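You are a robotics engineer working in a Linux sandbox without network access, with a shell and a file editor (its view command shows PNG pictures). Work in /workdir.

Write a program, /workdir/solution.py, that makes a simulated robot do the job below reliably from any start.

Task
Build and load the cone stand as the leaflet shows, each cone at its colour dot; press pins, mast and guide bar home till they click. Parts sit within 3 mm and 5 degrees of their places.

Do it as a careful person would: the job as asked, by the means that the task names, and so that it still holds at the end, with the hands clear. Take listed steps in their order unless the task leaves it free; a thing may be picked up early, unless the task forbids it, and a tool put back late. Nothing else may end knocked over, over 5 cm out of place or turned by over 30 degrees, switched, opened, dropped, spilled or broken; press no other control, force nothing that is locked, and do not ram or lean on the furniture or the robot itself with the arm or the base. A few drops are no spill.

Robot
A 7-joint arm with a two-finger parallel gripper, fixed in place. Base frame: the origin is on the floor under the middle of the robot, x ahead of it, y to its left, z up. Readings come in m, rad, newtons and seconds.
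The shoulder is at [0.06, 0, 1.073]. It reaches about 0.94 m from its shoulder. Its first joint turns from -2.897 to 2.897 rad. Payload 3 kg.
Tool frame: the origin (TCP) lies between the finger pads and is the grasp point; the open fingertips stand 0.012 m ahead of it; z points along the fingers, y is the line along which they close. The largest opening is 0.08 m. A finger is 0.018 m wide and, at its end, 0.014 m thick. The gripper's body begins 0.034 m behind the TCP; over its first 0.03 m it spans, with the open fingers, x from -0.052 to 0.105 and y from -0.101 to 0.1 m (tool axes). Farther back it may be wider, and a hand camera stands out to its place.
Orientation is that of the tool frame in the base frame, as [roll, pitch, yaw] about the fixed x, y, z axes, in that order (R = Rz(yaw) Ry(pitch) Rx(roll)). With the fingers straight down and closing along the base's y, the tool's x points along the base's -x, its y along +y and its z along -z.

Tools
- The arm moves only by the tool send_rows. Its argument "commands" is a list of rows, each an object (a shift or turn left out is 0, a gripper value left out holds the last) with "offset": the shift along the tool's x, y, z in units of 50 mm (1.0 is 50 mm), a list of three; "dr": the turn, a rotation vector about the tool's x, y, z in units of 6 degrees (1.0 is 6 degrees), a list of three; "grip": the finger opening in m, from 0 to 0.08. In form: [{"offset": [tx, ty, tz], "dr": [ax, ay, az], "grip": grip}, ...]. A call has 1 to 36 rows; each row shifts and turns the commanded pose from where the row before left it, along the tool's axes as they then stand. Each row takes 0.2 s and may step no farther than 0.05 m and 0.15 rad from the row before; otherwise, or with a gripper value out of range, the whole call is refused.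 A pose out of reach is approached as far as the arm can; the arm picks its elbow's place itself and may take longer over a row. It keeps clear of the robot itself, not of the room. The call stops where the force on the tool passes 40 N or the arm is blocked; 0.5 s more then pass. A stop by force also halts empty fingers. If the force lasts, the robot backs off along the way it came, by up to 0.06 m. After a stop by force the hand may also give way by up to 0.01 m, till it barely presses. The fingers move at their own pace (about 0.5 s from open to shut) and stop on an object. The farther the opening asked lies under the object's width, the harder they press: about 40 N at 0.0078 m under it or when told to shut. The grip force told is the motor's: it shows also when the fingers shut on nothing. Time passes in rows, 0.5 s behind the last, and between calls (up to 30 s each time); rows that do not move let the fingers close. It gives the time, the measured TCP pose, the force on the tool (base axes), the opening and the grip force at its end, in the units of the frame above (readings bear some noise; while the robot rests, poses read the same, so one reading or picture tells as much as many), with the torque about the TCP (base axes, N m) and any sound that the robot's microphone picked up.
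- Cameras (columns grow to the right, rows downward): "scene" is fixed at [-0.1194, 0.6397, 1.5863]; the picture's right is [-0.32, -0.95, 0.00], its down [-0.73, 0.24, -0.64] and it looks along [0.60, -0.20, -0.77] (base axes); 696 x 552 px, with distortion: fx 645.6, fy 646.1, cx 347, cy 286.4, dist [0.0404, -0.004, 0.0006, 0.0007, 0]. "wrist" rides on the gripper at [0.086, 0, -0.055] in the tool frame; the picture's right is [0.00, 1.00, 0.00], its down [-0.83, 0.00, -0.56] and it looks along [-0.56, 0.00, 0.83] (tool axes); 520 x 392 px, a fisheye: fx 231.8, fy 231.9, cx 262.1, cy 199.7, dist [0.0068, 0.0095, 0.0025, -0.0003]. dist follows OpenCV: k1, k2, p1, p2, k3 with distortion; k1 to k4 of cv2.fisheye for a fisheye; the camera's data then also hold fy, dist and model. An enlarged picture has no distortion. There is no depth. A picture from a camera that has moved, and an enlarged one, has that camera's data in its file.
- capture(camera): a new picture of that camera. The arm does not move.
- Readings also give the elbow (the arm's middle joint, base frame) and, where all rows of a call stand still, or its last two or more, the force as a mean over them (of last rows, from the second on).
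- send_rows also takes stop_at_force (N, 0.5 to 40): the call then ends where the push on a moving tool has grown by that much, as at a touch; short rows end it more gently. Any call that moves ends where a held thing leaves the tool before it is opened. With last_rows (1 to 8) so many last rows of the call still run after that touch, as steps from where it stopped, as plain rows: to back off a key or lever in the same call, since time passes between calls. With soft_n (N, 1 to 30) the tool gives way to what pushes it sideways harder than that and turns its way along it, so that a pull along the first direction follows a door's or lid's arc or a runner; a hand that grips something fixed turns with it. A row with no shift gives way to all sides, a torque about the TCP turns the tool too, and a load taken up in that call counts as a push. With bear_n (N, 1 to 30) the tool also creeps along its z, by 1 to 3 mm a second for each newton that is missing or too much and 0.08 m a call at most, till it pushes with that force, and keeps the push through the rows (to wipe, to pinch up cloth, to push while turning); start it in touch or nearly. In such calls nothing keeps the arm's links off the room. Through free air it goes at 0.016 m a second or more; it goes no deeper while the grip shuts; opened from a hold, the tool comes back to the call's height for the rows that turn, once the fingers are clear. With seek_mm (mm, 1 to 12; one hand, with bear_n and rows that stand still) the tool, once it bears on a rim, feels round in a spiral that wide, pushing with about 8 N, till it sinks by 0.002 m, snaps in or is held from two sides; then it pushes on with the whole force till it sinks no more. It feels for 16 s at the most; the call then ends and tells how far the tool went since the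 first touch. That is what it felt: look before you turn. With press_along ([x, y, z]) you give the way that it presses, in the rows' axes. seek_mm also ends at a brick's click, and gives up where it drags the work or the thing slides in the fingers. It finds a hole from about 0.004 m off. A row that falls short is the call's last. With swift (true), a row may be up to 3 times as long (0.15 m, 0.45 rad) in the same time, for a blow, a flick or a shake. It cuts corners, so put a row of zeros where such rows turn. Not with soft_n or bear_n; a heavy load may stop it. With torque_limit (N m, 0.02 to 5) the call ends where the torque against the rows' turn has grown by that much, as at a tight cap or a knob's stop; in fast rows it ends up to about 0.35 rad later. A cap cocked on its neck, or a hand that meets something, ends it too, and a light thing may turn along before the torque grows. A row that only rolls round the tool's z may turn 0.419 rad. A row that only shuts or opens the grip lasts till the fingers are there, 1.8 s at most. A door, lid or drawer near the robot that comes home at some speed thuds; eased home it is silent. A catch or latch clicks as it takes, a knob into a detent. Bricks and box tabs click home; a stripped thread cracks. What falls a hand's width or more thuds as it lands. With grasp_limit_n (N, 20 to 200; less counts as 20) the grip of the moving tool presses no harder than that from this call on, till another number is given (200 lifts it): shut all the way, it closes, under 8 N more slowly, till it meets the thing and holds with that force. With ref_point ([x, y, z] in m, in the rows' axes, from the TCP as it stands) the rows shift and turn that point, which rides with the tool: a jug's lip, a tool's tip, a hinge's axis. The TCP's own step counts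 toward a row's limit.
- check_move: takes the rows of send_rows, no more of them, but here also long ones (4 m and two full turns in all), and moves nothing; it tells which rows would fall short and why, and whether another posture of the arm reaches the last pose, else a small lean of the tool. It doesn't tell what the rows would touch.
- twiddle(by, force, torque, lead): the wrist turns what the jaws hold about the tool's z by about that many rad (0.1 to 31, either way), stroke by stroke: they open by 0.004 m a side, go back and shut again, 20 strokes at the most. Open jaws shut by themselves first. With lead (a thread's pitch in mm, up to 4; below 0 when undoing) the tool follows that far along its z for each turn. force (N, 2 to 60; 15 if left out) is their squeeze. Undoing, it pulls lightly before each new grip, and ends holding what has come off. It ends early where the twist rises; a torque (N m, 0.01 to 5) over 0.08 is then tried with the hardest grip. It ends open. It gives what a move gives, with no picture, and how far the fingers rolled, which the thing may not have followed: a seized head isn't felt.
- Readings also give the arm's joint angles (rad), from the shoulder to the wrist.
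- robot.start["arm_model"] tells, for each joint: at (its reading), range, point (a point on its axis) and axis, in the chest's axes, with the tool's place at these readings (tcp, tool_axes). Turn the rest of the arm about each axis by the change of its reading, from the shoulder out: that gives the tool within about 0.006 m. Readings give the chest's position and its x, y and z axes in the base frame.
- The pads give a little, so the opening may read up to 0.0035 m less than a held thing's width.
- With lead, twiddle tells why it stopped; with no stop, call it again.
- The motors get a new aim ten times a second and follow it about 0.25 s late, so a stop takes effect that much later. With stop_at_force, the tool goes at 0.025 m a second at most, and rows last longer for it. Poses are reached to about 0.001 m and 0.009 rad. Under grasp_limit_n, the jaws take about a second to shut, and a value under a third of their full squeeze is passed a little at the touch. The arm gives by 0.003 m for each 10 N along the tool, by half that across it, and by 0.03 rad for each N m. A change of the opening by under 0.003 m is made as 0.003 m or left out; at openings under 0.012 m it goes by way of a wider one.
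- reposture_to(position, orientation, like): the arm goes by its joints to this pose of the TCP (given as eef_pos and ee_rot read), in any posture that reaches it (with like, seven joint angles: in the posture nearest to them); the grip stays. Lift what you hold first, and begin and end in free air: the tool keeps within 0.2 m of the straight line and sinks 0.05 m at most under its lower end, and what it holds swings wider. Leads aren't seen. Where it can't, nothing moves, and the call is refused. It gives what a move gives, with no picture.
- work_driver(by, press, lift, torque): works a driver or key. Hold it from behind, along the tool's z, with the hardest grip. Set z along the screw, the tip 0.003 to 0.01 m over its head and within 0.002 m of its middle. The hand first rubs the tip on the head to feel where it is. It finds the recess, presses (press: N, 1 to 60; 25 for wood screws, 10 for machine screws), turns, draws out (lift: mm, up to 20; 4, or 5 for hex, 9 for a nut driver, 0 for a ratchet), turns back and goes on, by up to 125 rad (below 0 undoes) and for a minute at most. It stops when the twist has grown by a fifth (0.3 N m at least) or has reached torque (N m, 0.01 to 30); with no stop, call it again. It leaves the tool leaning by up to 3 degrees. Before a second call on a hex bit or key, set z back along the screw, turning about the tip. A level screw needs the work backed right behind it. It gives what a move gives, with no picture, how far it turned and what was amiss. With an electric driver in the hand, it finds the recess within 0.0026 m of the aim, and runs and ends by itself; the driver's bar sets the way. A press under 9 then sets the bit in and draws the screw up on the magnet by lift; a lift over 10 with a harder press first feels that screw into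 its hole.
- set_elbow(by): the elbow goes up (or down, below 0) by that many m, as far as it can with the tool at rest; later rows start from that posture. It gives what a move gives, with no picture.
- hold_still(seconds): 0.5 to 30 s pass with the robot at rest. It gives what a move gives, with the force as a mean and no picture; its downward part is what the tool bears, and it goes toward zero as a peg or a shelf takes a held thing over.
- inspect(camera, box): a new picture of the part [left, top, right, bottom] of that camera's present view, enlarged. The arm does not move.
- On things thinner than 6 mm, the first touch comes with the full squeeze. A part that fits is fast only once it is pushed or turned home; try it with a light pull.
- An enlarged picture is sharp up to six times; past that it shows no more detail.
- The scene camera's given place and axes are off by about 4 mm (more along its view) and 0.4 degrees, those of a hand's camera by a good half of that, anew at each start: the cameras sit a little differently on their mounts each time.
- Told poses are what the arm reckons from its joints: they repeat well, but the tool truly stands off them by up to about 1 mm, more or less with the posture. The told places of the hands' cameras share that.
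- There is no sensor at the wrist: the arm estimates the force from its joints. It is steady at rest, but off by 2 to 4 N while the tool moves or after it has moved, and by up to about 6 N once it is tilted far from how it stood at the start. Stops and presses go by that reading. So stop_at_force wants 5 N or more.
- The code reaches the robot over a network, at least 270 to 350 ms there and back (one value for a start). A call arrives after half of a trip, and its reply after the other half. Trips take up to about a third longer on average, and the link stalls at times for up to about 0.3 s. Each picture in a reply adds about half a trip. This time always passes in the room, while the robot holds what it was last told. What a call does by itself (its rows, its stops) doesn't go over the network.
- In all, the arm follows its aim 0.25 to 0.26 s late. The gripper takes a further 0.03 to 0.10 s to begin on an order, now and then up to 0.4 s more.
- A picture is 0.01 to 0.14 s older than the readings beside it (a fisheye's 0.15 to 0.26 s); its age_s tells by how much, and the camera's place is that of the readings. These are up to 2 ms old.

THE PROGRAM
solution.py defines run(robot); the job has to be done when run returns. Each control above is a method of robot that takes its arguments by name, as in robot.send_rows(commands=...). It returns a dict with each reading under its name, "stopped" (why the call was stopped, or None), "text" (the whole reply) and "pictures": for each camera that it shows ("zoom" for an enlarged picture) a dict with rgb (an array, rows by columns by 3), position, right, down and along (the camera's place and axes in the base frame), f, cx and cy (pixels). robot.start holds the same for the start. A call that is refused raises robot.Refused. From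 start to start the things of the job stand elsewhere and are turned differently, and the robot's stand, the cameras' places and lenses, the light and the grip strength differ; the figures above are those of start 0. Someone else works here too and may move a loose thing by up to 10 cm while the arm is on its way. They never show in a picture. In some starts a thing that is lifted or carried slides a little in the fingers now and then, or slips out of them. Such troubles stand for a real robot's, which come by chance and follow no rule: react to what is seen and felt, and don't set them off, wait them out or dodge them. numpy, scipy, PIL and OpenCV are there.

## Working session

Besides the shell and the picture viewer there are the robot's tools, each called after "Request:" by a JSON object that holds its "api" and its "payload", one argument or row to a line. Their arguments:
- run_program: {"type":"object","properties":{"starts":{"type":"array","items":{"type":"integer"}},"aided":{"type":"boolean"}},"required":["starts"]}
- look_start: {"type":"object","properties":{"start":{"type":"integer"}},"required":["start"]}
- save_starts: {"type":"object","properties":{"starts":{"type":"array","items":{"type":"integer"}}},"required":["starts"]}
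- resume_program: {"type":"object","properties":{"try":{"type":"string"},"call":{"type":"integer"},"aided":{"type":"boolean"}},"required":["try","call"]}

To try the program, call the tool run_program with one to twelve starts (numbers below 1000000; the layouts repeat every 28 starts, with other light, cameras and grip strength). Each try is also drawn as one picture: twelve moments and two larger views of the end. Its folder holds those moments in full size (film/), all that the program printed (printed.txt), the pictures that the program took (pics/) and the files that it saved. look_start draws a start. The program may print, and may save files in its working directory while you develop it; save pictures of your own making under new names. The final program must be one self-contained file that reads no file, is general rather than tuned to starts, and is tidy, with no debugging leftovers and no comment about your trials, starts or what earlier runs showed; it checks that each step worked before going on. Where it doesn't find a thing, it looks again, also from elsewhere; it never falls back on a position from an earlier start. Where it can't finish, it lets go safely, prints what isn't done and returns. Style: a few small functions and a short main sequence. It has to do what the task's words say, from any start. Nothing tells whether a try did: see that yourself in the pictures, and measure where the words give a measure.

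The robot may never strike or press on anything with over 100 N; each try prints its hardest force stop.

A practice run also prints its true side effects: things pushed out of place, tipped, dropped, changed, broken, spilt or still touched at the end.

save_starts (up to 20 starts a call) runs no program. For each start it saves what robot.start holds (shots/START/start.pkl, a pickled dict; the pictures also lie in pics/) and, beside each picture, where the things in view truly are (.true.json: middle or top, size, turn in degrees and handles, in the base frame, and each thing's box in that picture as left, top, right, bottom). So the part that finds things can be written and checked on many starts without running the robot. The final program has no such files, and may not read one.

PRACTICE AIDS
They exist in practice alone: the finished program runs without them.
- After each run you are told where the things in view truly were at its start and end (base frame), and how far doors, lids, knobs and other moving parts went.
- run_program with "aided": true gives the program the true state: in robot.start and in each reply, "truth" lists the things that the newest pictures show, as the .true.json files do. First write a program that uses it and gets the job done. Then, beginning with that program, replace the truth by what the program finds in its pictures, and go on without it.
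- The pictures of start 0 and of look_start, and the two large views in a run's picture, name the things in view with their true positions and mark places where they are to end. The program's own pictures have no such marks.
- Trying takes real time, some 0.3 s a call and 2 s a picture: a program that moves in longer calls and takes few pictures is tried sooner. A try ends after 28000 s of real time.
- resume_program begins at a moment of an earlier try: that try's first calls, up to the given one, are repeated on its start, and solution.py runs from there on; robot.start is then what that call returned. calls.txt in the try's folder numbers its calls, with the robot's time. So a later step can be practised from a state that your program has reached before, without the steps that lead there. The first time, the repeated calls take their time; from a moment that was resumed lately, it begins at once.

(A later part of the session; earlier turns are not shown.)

```bash
cd /workdir; ls; wc -l src/*; cat build.sh; cat src/10_head.py src/20_shapes.py src/25_kit.py
```

```text
build.sh
old
pics
runs
shots
solution.py
src
start0
w
   82 src/10_head.py
   52 src/20_shapes.py
  128 src/25_kit.py
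   63 src/30_camera.py
  103 src/40_fit.py
  202 src/50_arm.py
   68 src/60_base.py
  202 src/70_survey.py
  153 src/80_plan.py
  130 src/85_bench.py
  360 src/90_job.py
 1543 total
#!/bin/sh
cd /workdir; cat src/[0-9]*.py "$@" > solution.py
"""Build and load the overlock cone stand: pins, felt pads, holders, cones, mast, guide bar.

Parts are found with the wrist camera by fitting their outlines, measured again in the hand,
set down by feel and checked by sight.  Lengths are in metres and angles in radians.
"""
import itertools
from collections import namedtuple
from contextlib import suppress
from dataclasses import dataclass

import cv2
import numpy as np
from scipy import ndimage
from scipy.optimize import least_squares
from scipy.spatial import cKDTree
from scipy.spatial.transform import Rotation

MM = 0.001
DEG = np.pi / 180
X, Y, Z = np.eye(3)


class Trouble(Exception):
    """A step did not work."""


# ---------------------------------------------------------------- geometry

def unit(v):
    return v / np.maximum(np.linalg.norm(v, axis=-1, keepdims=True), 1e-12)


def turn(vector):
    return cv2.Rodrigues(np.asarray(vector, float))[0]


def angle(a, b):
    return np.arccos(np.clip(unit(a) @ unit(b), -1, 1))


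def swing(a, b):
    """The shortest rotation that takes direction a to direction b."""
    return turn(unit(np.cross(a, b)) * angle(a, b))


def heading(axis):
    """Axes with this z and a level y."""
    return turn(Z * np.arctan2(axis[1], axis[0])) @ turn(Y * angle(axis, Z))


def grid(*ranges):
    return np.array(list(itertools.product(*ranges)), float)


class Pose:
    """A place p and axes R; pose @ pose chains them and pose(points) maps points."""

    def __init__(self, p, R=np.eye(3)):
        self.p, self.R = np.array(p, float), np.array(R, float)

    def __matmul__(self, other):
        return Pose(self(other.p), self.R @ other.R)

    def __call__(self, points):
        return np.asarray(points) @ self.R.T + self.p

    @property
    def inv(self):
        return Pose(-self.p @ self.R, self.R.T)

    @property
    def axis(self):
        return self.R[:, 2]

    def shifted(self, by):
        return Pose(self.p + by, self.R)

    def nudged(self, step):
        """Shifted by step[:3] and turned by step[3:], in its own axes."""
        return self @ Pose(step[:3], turn(step[3:]))


# ---------------------------------------------------------------- shapes

Shape = namedtuple("Shape", "skin at along face_a face_b convex sharp")
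ROUND = np.array([(np.cos(a), np.sin(a)) for a in np.arange(48) * 7.5 * DEG])


def oblong(width, depth, chamfer=0):
    x, y = width / 2, depth / 2
    half = np.array([(x, y - chamfer), (x - chamfer, y), (chamfer - x, y), (-x, y - chamfer)])
    return np.r_[half, -half][::1 if chamfer else 2]


def dotted(start, end, pitch):
    count = max(int(np.ceil(np.linalg.norm(end - start, axis=-1).max() / pitch)), 1)
    return np.linspace(start, end, 2 * count + 1)[1::2]


def solid(section, profile, pose=Pose((0, 0, 0)), pitch=2 * MM):
    """Points on the skin and the edges of a cross-section swept along a profile of (scale, height) in mm.

    The profile runs up the outside.  Its first and last entries only tell how the faces go on.
    """
    rings = np.array([np.c_[section * s, np.full(len(section), z)] for s, z in profile]) * MM
    after = np.roll(rings, -1, 1)
    faces = unit(np.cross(after[:-1] - rings[1:], after[1:] - rings[:-1]))
    found = []

    def add(start, end, a, b, convex):
        found.extend((at, unit(end - start), a, b, convex, a @ b < 0.8) for at in dotted(start, end, pitch))

    for i, j in itertools.product(range(1, len(rings) - 1), range(len(section))):
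        below, above = faces[i - 1, j], faces[i, j]
        add(rings[i, j], after[i, j], below, above, (rings[i + 1, j] - rings[i, j]) @ below < 0)
        if i < len(rings) - 2 and profile[i + 1][1] > profile[i][1]:
            add(rings[i, j], rings[i + 1, j], faces[i, j - 1], above, True)
    loops = dotted(rings, after, pitch).swapaxes(0, 1)
    skin = np.concatenate([dotted(a, b, pitch).reshape(-1, 3) for a, b in zip(loops, loops[1:])])
    skin = skin[np.unique(np.round(2 * skin / pitch), axis=0, return_index=True)[1]]
    at, along, a, b, convex, sharp = map(np.array, zip(*found))
    return Shape(pose(skin), pose(at), along @ pose.R.T, a @ pose.R.T, b @ pose.R.T, convex, sharp)


def joined(*solids):
    return Shape(*map(np.concatenate, zip(*solids)))


def block(x, y, z, pitch=4):
    """Points on the faces of a box that spans the given ranges in mm."""
    points = grid(*(np.linspace(a, b, int(np.ceil((b - a) / pitch)) + 1) for a, b in (x, y, z)))
    return points[(points == points.min(0)).any(1) | (points == points.max(0)).any(1)] * MM


# ---------------------------------------------------------------- the kit

# The base's frame has its origin in the middle of its top, x along the row of holes and y toward the mast.
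# A part's own frame has its origin under its foot and z along its axis.
BOARD, TABLE = -22 * MM, -32 * MM
HOLES = grid([-117, -39, 39, 117], [0], [0]) * MM
DOTS = HOLES - 34.5 * MM * Y
SOCKET = np.array([0, 58, 0]) * MM
RACK = grid([-135, -85, -35, 15], [-101], [-21.5]) * MM
PEGS = grid([235, 327], [39, 129], [-15]) * MM
STAND = np.array([165, 129, -22]) * MM
FIXTURES = np.r_[block((-392, 392), (-152, 172), (-23, -22), 2), block((-156, 156), (-41, 41), (-1, 0), 2),
                 block((-20, 20), (41, 74), (9, 10), 2), block((-152, 32), (-113, -89), (-11, -10), 2),
                 block((152, 178), (116, 142), (1, 2), 2), block((-113, -101), (122, 146), (-5, -4), 2),
                 block((41, 53), (122, 146), (-5, -4), 2),
                 *(peg + block((-4, 4), (-4, 4), (7, 8), 2) for peg in PEGS)]

PIN_SHAPE = solid(ROUND, [(0, 0), (3, 0), (4, 1.3), (4, 82.7), (2.4, 85), (0, 85)])
PAD_SHAPE, SQUASHED_PAD = (solid(ROUND * (1, squash), [(4.5, 1), (5.5, 0), (28, 0), (28, 8), (5.5, 8), (4.5, 7)])
                           for squash in (1, 0.94))
HOLDER_SHAPE = joined(solid(ROUND, [(4.4, 1), (4.4, 0), (18, 0), (18, 6), (12.5, 40), (12.4, 40.5)]),
                      solid(ROUND, [(10.5, 39), (10.5, 40), (4.4, 40), (4.4, 39)]))
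CONE_SHAPE = solid(ROUND, [(0, 0), (26.3, 0), (26.3, 6), (27.6, 16.8), (21.3, 91), (12.2, 101.5), (11.5, 110),
                           (8.4, 110), (8.4, 100)])
MAST_SHAPE = solid(oblong(12, 8, 1), [(0, 0), (0.8, 0), (1, 1), (1, 209), (0.8, 210), (0, 210)])
BAR_SHAPE = joined(solid(oblong(12, 5), [(0, -130), (1, -130), (1, 130), (0, 130)],
                         Pose(Z * 21.6 * MM, np.c_[Y, Z, X]), 5 * MM),
                   solid(oblong(19.4, 15.4), [(0, 0), (1, 0), (1, 17), (1, 18)], pitch=MM),
                   *(solid(ROUND[::3], [(4.4, -0.7), (5.9, -0.7), (5.9, 0.7), (4.4, 0.7)],
                           Pose(hole + Z * 31.7 * MM, np.c_[Z, X, Y])) for hole in HOLES))

# Colours: log red over green, log blue over green and log brightness, each against the board's wood, and tolerances.
COLOURS = {"table": ((-0.21, 0.08, -0.2), (0.09, 0.12, 0.7)), "green": ((-1.0, -0.3, -1.2), (0.55, 0.3, 0.9)),
           "white": ((-0.11, 0.19, 0.2), (0.08, 0.09, 0.22)), "grey": ((-0.11, 0.25, -0.3), (0.08, 0.08, 0.25)),
           "black": ((-0.03, 0.12, -1.8), (0.22, 0.22, 0.9)),
           "purple": ((0.65, 0.8, -0.85), (0.35, 0.38, 0.8)), "yellow": ((0.12, -0.95, -0.6), (0.2, 0.5, 0.8)),
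           "teal": ((-0.87, 0.17, -0.75), (0.42, 0.2, 0.8)), "red": ((1.0, 0.14, -1.1), (0.45, 0.22, 0.8))}


@dataclass(eq=False)
class Kind:
    name: str
    shape: Shape
    length: float
    width: float
    opening: float  # of the fingers, to take it
    grips: list  # where it can be held, best first: how far over its foot, and from how many degrees round its axis
    seat: float  # how far over the base its foot ends
    entry: float = 70 * MM  # how far over the base its foot first meets what it goes onto or into
    slide: float = 0  # how far it may be left to slide down by itself
    sunk: float = 0  # how much of it is hidden where it stands
    squeeze: float = 0  # the opening that holds it
    rolls: tuple = (0,)  # how far it lets the closing fingers rock it, in degrees
    round: bool = True
    thin: bool = False
    clicks: bool = False
    reversible: bool = False
    colour: str = None
    clear: float = 0.6  # how well its outline fits a close picture
    held: Shape = None  # its shape in the fingers, if they squash it

    @property
    def spins(self):
        """The turns round its axis that leave it as it was."""
        count = 24 if self.round else 2
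        return [Pose((0, 0, 0), turn(Z * 2 * np.pi * i / count)) for i in range(count)]

    @property
    def long_way(self):
        return np.eye(3)[np.ptp(self.shape.skin, axis=0).argmax()]


ROCKING = (0, 10, -10, 20, -20)
PIN = Kind("pin", PIN_SHAPE, 0.085, 0.008, 0.024, [(0.075, 0), (0.045, 0), (0.012, 0)], -0.015, entry=0, sunk=0.018,
           thin=True, clicks=True, clear=0.7)
PAD = Kind("felt pad", PAD_SHAPE, 0.008, 0.056, 0.08, [(0.009, 0)], 0, slide=0.045, squeeze=0.052, reversible=True,
           colour="grey", held=SQUASHED_PAD)
HOLDER = Kind("holder", HOLDER_SHAPE, 0.04, 0.033, 0.057, [(0.028, 0), (0.012, 0)], 0.008, slide=0.035, rolls=ROCKING,
              colour="black")
CONES = [Kind(colour + " cone", CONE_SHAPE, 0.11, 0.046, 0.07, [(0.083, 0), (0.055, 0)], 0.008, slide=0.003,
              colour=colour) for colour in ("purple", "yellow", "teal", "red")]
MAST = Kind("mast", MAST_SHAPE, 0.21, 0.012, 0.03, grid((0.198, 0.15, 0.11), (0, 90)), -0.016, entry=0.01, sunk=0.036,
            round=False, thin=True, clicks=True, reversible=True, clear=0.48)
BAR = Kind("guide bar", BAR_SHAPE, 0.026, 0.015, 0.039, [(0.021, 0), (0.003, 90)], 0.178, entry=0.194, rolls=ROCKING,
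           round=False, thin=True, clicks=True, colour="white", clear=0.34)


@dataclass(eq=False)
class Part:
    kind: Kind
    pose: Pose

    @property
    def middle(self):
        return self.pose(Z * self.kind.length / 2)

    @property
    def upright(self):
        return self.pose.axis[2] > 0.95

    @property
    def lying(self):
        return abs(self.pose.axis[2]) < 0.7

    @property
    def flipped(self):
        return Part(self.kind, self.pose @ Pose(Z * self.kind.length, turn(X * np.pi)))

    @property
    def ends(self):
        """The part and, if either end may go first, the part turned over."""
        return [self, self.flipped][:1 + self.kind.reversible]

    @property
    def skin(self):
        return self.pose(self.kind.shape.skin)

    @property
    def core(self):
        """Points on a line through the part, the long way."""
        skin, way = self.skin, self.pose.R @ self.kind.long_way
        return skin.mean(0) + np.outer(np.linspace(-0.45, 0.45, 31), way) * np.ptp(skin @ way)

    def sits_at(self, target):
        return self.kind is target.kind and np.linalg.norm(self.middle - target.middle) < 2.6 * MM and any(
            angle(end.pose.axis, target.pose.axis) < 4 * DEG for end in self.ends)
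```

```bash
cd /workdir; cat src/30_camera.py src/40_fit.py src/50_arm.py
```

```text
# ---------------------------------------------------------------- pictures

class View:
    """A picture and its camera, corrected by `mount` (a shift and a turn in the camera's axes)."""

    def __init__(self, data, mount=np.zeros(6)):
        u, _, v = np.linalg.svd(np.stack([data["right"], data["down"], data["along"]], 1))
        self.told = Pose(data["position"], u @ v)
        self.pose = self.told.nudged(mount)
        self.f = np.array([data["f"], data.get("fy", data["f"])])
        self.centre = np.array([data["cx"], data["cy"]])
        self.model, self.dist = data.get("model"), data.get("dist")
        self.rgb, self.blurs = data["rgb"], {}
        self.hidden = np.zeros(self.rgb.shape[:2], np.uint8)
        if self.model == "fisheye":
            rows, columns = np.indices(self.hidden.shape)
            self.hidden[np.hypot(columns - data["cx"], rows - data["cy"]) > 1.08 * data["f"]] = 1

    def pixels(self, points):
        q = self.pose.inv(points)
        if self.model == "fisheye":
            r = np.maximum(np.hypot(q[..., 0], q[..., 1]), 1e-9)
            t = np.arctan2(r, q[..., 2])
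            flat = q[..., :2] * (t * np.polyval([*self.dist[::-1], 1], t * t) / r)[..., None]
        else:
            flat = q[..., :2] / np.maximum(q[..., 2:], 1e-3)
            if self.model:
                flat = flat * (1 + self.dist[0] * (flat ** 2).sum(-1, keepdims=True))
        return flat * self.f + self.centre

    def on_level(self, pixels, height):
        """The points at a height that the pixels show (not for the fisheye)."""
        flat = (pixels - self.centre) / self.f
        if self.model:
            flat = flat / (1 + self.dist[0] * (flat ** 2).sum(-1, keepdims=True))
        rays = np.c_[flat, np.ones(len(flat))] @ self.pose.R.T
        return self.pose.p + rays * (height - self.pose.p[2]) / np.minimum(rays[:, 2:], -1e-3)

    def hide(self, points):
        """Leave out what the hull of these points covers."""
        points = points[self.pose.inv(points)[:, 2] > 0.005]
        if len(points):
            hull = cv2.convexHull(np.clip(self.pixels(points), -30000, 30000).astype("i4"))
            cv2.fillConvexPoly(self.hidden, hull, 1)

    def shows(self, pixels):
        height, width = self.hidden.shape
        x, y = np.moveaxis(np.round(pixels).astype(int), -1, 0)
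        inside = (x > 1) & (y > 1) & (x < width - 2) & (y < height - 2)
        return inside & (self.hidden[np.clip(y, 0, height - 1), np.clip(x, 0, width - 1)] == 0)

    def blurred(self, sigma):
        level = max(-1, round(2 * np.log2(sigma)))
        if level not in self.blurs:
            self.blurs[level] = cv2.GaussianBlur(self.rgb.astype("f4"), (0, 0), 2 ** (level / 2))
        return self.blurs[level]


def sample(image, pixels):
    """The image's values at a table of pixels."""
    return cv2.remap(image, pixels.astype("f4"), None, cv2.INTER_LINEAR, borderMode=cv2.BORDER_REPLICATE)


# ---------------------------------------------------------------- fitting outlines to pictures

STEPS = np.arange(-12, 13)


def outline(shape, pose, view):
    """The edge points that a camera sees, and their outward normals across the line of sight."""
    sight = pose.inv(view.pose.p) - shape.at
    a, b = (shape.face_a * sight).sum(1) > 0, (shape.face_b * sight).sum(1) > 0
    keep = np.flatnonzero(((a != b) & shape.convex) | (a & b & shape.sharp))
    keep = keep[view.shows(view.pixels(pose(shape.at[keep])))]
    normal = unit(np.cross(shape.along[keep], sight[keep]))
    normal *= np.where(((shape.face_a[keep] + shape.face_b[keep]) * normal).sum(1) < 0, -1, 1)[:, None]
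    return pose(shape.at[keep]), normal @ pose.R.T


def edge_strength(view, points, normals, step):
    """Edges met across each outline point: their offsets (in steps) and strengths (0 to 1)."""
    at = view.pixels(points)
    across = view.pixels(points + normals * step) - at
    image = view.blurred(0.6 * np.median(np.linalg.norm(across, axis=1)))
    line = at[:, None] + across[:, None] * np.arange(STEPS[0] - 2, STEPS[-1] + 3)[:, None]
    aside = across[:, None, ::-1] * (1.5, -1.5)
    left, right = sample(image, line + aside), sample(image, line - aside)
    seen = (left + right + sample(image, line)) / 3
    level = np.sqrt(np.median(seen.mean(2), axis=1)[:, None] / 128 + 0.1)
    change = np.linalg.norm(seen[:, 2:] - seen[:, :-2], axis=2) / level
    slant = np.linalg.norm(left - right, axis=2)[:, 1:-1] / level
    before, here, after = change[:, :-2], change[:, 1:-1], change[:, 2:]
    offset = STEPS + np.clip((after - before) / (2 * np.maximum(2 * here - before - after, 1e-6)), -0.5, 0.5)
    clear = np.maximum(here - slant[:, 1:-1], 0) ** 2
    return offset, clear / (clear + 12 ** 2) * (here >= before) * (here > after)


def best_step(slopes, offsets, strengths, so_far, wide):
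    """The step of the pose that brings most outline points onto edges, and how well each then lies on one."""
    table = np.pad(np.minimum(ndimage.gaussian_filter1d(strengths, 1, axis=1, mode="constant"), 0.4), ((0, 0), (1, 1)))

    def best(tries):
        index = np.clip(np.round(tries @ slopes.T) - STEPS[0] + 1, 0, len(STEPS) + 1).astype(int)
        return tries[(table[np.arange(len(table)), index].mean(1) - 0.002 * ((so_far + tries) ** 2).sum(1)).argmax()]

    def near(width):
        return strengths * np.exp(-0.5 * ((offsets - (slopes @ step)[:, None]) / width) ** 2)

    step, random = np.zeros(6), np.random.default_rng(0)
    for scale in np.array([1, 0.5, 0.25])[:3 * wide] * min(1, 9 / np.abs(slopes).sum(1).mean()):
        step = best(np.r_[[step], step + random.normal(size=(400, 6)) * scale])
    for way in np.linalg.eigh(slopes.T @ slopes)[1].T[::-1]:
        step = best(step + np.linspace(-8, 8, 17)[:, None] * way / max(np.abs(slopes @ way).max(), 5))
    for width in (2, 1.5, 1.5, 1, 1, 1):
        pull = near(width)
        weight = pull.sum(1) / (pull.sum(1) + 0.3) / (4 * width ** 2)
        aim = (pull * offsets).sum(1) / (pull.sum(1) + 1e-9)
        step = np.linalg.solve((slopes.T * weight) @ slopes + np.eye(6), slopes.T @ (weight * aim) - so_far)
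    return step, near(2).max(1)


def descend(shape, guess, views, frame, spread, finest):
    """Step from coarse edges to fine ones; the pose reached, and the share of the outline that lies on an edge."""
    local, total = frame.inv @ guess, np.zeros(6)
    sway = np.linalg.norm(np.cross(local(shape.at)[::7, None], np.diag(spread[3:])), axis=2).max()
    pitch = max(np.linalg.norm(spread[:3]) + sway, 4 * finest) / 6
    for stage, pitch in enumerate([pitch, *np.geomspace(pitch, finest, 2 + int(np.log2(max(pitch / finest, 1))))]):
        now, found = frame.nudged(total * spread), []
        for view in views:
            at, normal = outline(shape, now @ local, view)
            if len(at):
                slopes = np.c_[normal @ now.R, np.cross(at - now.p, normal) @ now.R] * spread / pitch
                found.append((slopes, *edge_strength(view, at, normal, pitch)))
        if sum(len(one[0]) for one in found) < 20:
            return guess, 0.0
        step, on_edge = best_step(*map(np.concatenate, zip(*found)), total, stage < 2)
        total = total + step
    return frame.nudged(total * spread) @ local, float(on_edge.sum() / (len(on_edge) + 30))


def fit(shape, guess, views, frame, shifts, turns, finest=0.15 * MM, tries=0):
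    """The pose that lays the outline on the pictures' edges, and how well it does.

    The guess may be off by about `shifts` (mm) along and `turns` (degrees) round the axes of `frame`.
    Further tries set out from near the guess and from near the best pose so far.
    """
    spread, random = np.r_[np.multiply(shifts, MM), np.multiply(turns, DEG)], np.random.default_rng(0)
    best = descend(shape, guess, views, frame, spread, finest)
    for number in range(tries):
        start = frame.nudged(random.normal(size=6) * spread * 0.7 * (number > 0)) @ frame.inv @ (guess, best[0])[number % 2]
        best = max(best, descend(shape, start, views, frame, 0.4 * spread, finest), key=lambda one: one[1])
    return best


def refit(part, views, shifts, turns, finest=0.15 * MM, tries=0):
    """The part where the pictures show it, and how well it fits.  It may be off across, up and in its lean."""
    frame = Pose(part.middle, turn(Z * yaw_of(part.pose.R)))
    spin = 0 if part.kind.round and part.upright else turns[1]
    shape = part.kind.shape
    if part.kind.sunk and part.upright:
        shape = Shape(shape.skin, *(column[shape.at[:, 2] > part.kind.sunk] for column in shape[1:]))
    pose, quality = fit(shape, part.pose, views, frame, (shifts[0], shifts[0], shifts[1]),
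                        (turns[0], turns[0], spin), finest, tries)
    return Part(part.kind, pose), quality


# ---------------------------------------------------------------- the arm

LENS = Pose((0.086, 0, -0.055), np.c_[Y, turn(Y * -34.2 * DEG) @ -X, turn(Y * -34.2 * DEG) @ Z])
PALM = block((-21, 21), (-102, 102), (-100, -34), 6)
HAND = np.r_[PALM, block((-32, 32), (-102, 102), (-100, -60), 8), block((-52, -31), (-18, 18), (-85, -47), 6),
             block((75, 107), (-14, 14), (-80, -47), 6), block((30, 80), (-6, 6), (-100, -66), 6),
             block((-46, 46), (-65, 90), (-160, -100), 10), block((-48, 48), (-48, 48), (-270, -160), 12)]
FINGER = np.r_[block((-9.5, 9.5), (0, 14), (-8, 12), 4), block((-10.5, 10.5), (0, 26), (-36, -8), 4)]
BALL = unit(block((-1, 1), (-1, 1), (-1, 1), 0.3))


def fingers(opening):
    return [(FINGER + Y * opening / 2) * (1, side, 1) for side in (1, -1)]


def facing(yaw, tilt=0.0):
    """Tool axes with the fingers down, the camera looking toward `yaw` and the tips swung that way by `tilt`."""
    return turn(Z * yaw) @ turn(Y * (np.pi - tilt))


def yaw_of(R):
    return np.arctan2(-R[0, 1], R[1, 1])


def wrapped(a):
    return (a + np.pi) % (2 * np.pi) - np.pi


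class Joints:
    """The arm's joints: they tell in advance which poses it reaches, and where its wrist then is."""

    def __init__(self, start):
        model = start["arm_model"]
        chest = Pose(start["chest position"], np.transpose(start["chest axes"]))
        self.at, (self.low, self.high) = np.array(model["at"]), np.transpose(model["range"]) + [[0.1], [-0.1]]
        self.low[3] = 0.75  # the elbow keeps a little bend
        self.points, self.axes = chest(model["point"]), np.array(model["axis"]) @ chest.R.T
        self.tool = chest @ Pose(model["tcp"], np.transpose(model["tool_axes"]))

    def bearing(self, pose):
        return np.arctan2(*(pose.p - self.points[0])[1::-1])

    def twist(self, pose):
        """Roughly the last joint's angle at a pose."""
        middle = (self.low[6] + self.high[6]) / 2
        return middle + wrapped(self.bearing(pose) - yaw_of(pose.R) - middle)

    def forward(self, q):
        R, p, points, axes = np.tile(np.eye(3), (len(q), 1, 1)), np.zeros((len(q), 3)), [], []
        for j in range(7):
            axes.append(R @ self.axes[j])
            points.append(R @ self.points[j] + p)
            step = Rotation.from_rotvec(axes[j] * (q[:, j:j + 1] - self.at[j])).as_matrix()
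            R, p = step @ R, np.einsum("nij,nj->ni", step, p - points[j]) + points[j]
        return R @ self.tool.p + p, R @ self.tool.R, np.stack(points, 1), np.stack(axes, 1)

    def solve(self, poses, q=None):
        """For each pose: whether it is reached, the joint angles, and points on the wrist."""
        goal_p, goal_R = np.array([pose.p for pose in poses]), np.array([pose.R for pose in poses])
        if q is None:
            q = np.array([(self.bearing(pose), 0.3, 0, 1.8, 0, 1.0, self.twist(pose)) for pose in poses])
        for _ in range(20):
            p, R, points, axes = self.forward(q)
            miss = np.c_[goal_p - p, 0.3 * Rotation.from_matrix(goal_R @ R.swapaxes(1, 2)).as_rotvec()]
            J = np.concatenate([np.cross(axes, p[:, None] - points), 0.3 * axes], 2)
            step = (J @ np.linalg.solve(J.swapaxes(1, 2) @ J + 2e-4 * np.eye(6), miss[..., None]))[..., 0]
            q = np.clip(q + step / np.maximum(np.abs(step).max(1, keepdims=True) / 0.4, 1), self.low, self.high)
        wrist = [points[:, 5, None] + axes[:, 5, None] * side + 0.055 * BALL for side in (-0.06, 0, 0.06)]
        return np.linalg.norm(miss, axis=1) < 1.5 * MM, q, np.concatenate(wrist, 1)

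    def allow(self, path):
        """Whether each pose of a path is reached, if need be from the posture at the pose before."""
        reached, q, _ = self.solve(path)
        return reached.all() or (reached | self.solve(path, np.r_[q[:1], q[:-1]])[0]).all()

    def effort(self, q):
        """What speaks against postures: joints near their ends, a swung elbow, a straight or twisted wrist."""
        cramp = np.maximum(0.35 - np.minimum(q - self.low, self.high - q), 0).sum(1)
        return 2 * cramp + q[:, 2] ** 2 + 2 * np.maximum(0.2 - q[:, 5], 0) + 0.05 * q[:, 6] ** 2

    def line(self, a, b, step=0.04):
        """Poses that ease from a to b in a straight line, turning the way that the last joint allows."""
        spin = wrapped(self.bearing(b) - self.bearing(a)) - self.twist(b) + self.twist(a)
        lean = Rotation.from_matrix(a.R.T @ turn(-Z * spin) @ b.R).as_rotvec()
        rows = max(np.linalg.norm(b.p - a.p), 0.3 * (abs(spin) + np.linalg.norm(lean))) / step
        pace = np.ones(max(int(np.ceil(rows)), 1) + (rows > 1.5))
        if len(pace) > 2:
            pace[[0, -1]] = 0.5
        return [Pose(a.p + (b.p - a.p) * t, turn(Z * spin * t) @ a.R @ turn(lean * t))
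                for t in np.cumsum(pace) / pace.sum()]


def as_rows(path):
    steps = [a.inv @ b for a, b in zip(path, path[1:])]
    return [{"offset": (s.p / 0.05).tolist(), "dr": (Rotation.from_matrix(s.R).as_rotvec() / (6 * DEG)).tolist()}
            for s in steps]


class Arm:
    """Moves the tool and takes pictures.  `pose` is where the tool was last sent, as the wrist camera tells it."""

    def __init__(self, robot):
        self.robot, self.reading, self.joints = robot, robot.start, Joints(robot.start)
        self.fisheye, self.mount = View(robot.start["pictures"]["wrist"]), np.zeros(6)
        self.offset, self.clicked = Pose((0, 0, 0)), False
        self.pose = self.measured

    @property
    def reckoned(self):
        return Pose(self.reading["eef_pos"], Rotation.from_euler("xyz", self.reading["ee_rot"]).as_matrix())

    @property
    def measured(self):
        return self.offset @ self.reckoned

    @property
    def opening(self):
        return self.reading["gripper_width"]

    def follow(self, path, grip=None, **options):
        """Run through the poses; False if something stopped the tool on the way."""
        for first in range(0, len(path), 36):
            part = path[first:first + 36]
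            rows = as_rows([self.pose, *part])
            if grip is not None:
                rows[0]["grip"] = float(grip)
            self.reading = self.robot.send_rows(commands=rows, **options)
            self.clicked |= "snap" in str(self.reading.get("heard"))
            if self.reading["stopped"] or any("out of reach" in key for key in self.reading):
                self.pose = self.measured
                return False
            self.pose = part[-1]
        return True

    def go(self, *stops, **options):
        """Move in straight lines from stop to stop, and come to rest at each."""
        legs = zip((self.pose, *stops), stops)
        return self.follow([pose for a, b in legs for pose in [*self.joints.line(a, b), b]], **options)

    def ease(self, *stops, **options):
        """Like `go`, but making up for how far the tool now stands off."""
        self.pose = self.measured
        return self.go(*stops, **options)

    def settle(self, pose):
        """Go to a pose as exactly as can be."""
        self.go(pose)
        for _ in range(3):
            if np.linalg.norm((self.measured.p - pose.p)[:2]) > 0.35 * MM:
                self.ease(pose)

    def feel(self, way):
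        """Bear lightly on a rim and feel round for the hole."""
        self.follow([self.pose] * 2, bear_n=9, seek_mm=3, press_along=(way @ self.pose.R).tolist())
        self.pose = self.measured

    @property
    def askew(self):
        """Whether the elbow has wandered to one side."""
        return abs(self.reading["joint angles"][2]) > 0.7

    def straighten(self):
        like = self.joints.solve([self.pose])[1][0].tolist()
        with suppress(self.robot.Refused):
            self.reading = self.robot.reposture_to(position=self.reading["eef_pos"], orientation=self.reading["ee_rot"], like=like)
            self.pose = self.measured

    def grip(self, opening, force=200):
        if not self.follow([self.pose] * 4, grip=opening, grasp_limit_n=force):
            self.follow([self.pose] * 3, grip=opening)

    def holds(self, kind):
        """Whether the fingers press on something that wide.  On felt the force flickers, so it is read again."""
        for _ in range(2):
            if self.reading["gripper_force"] < 0.7:
                self.reading = self.robot.hold_still(seconds=0.5)
        return self.opening > kind.width / 2 and self.reading["gripper_force"] >= 0.7

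    def looks(self, part):
        """An enlarged picture of a part, and of a long part a second one of what lies near its foot."""
        skin = part.skin
        reach = np.linalg.norm(skin - part.pose.p, axis=1)
        return [self.look(points) for points in [skin, skin[reach < 0.055]][:1 + (reach.max() > 0.125)]]

    def look(self, points=None):
        """A wrist picture, enlarged round the points if some are given and in view."""
        low = high = [0, 0]
        if points is not None:
            self.fisheye.pose = (self.pose @ LENS).nudged(self.mount)
            pixels, size = self.fisheye.pixels(points), self.fisheye.hidden.shape[::-1]
            low, high = np.clip([pixels.min(0) - 12, pixels.max(0) + 12], 0, size).astype(int).tolist()
        if min(np.subtract(high, low)) < 10:
            view = View(self.robot.capture(camera="wrist")["pictures"]["wrist"], self.mount)
        else:
            view = View(self.robot.inspect(camera="wrist", box=low + high)["pictures"]["zoom"], self.mount)
        self.pose = view.told @ LENS.inv
        self.offset = self.pose @ self.reckoned.inv
        for body in [PALM, *fingers(self.opening)]:
            view.hide(self.pose(body))
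        return view
```

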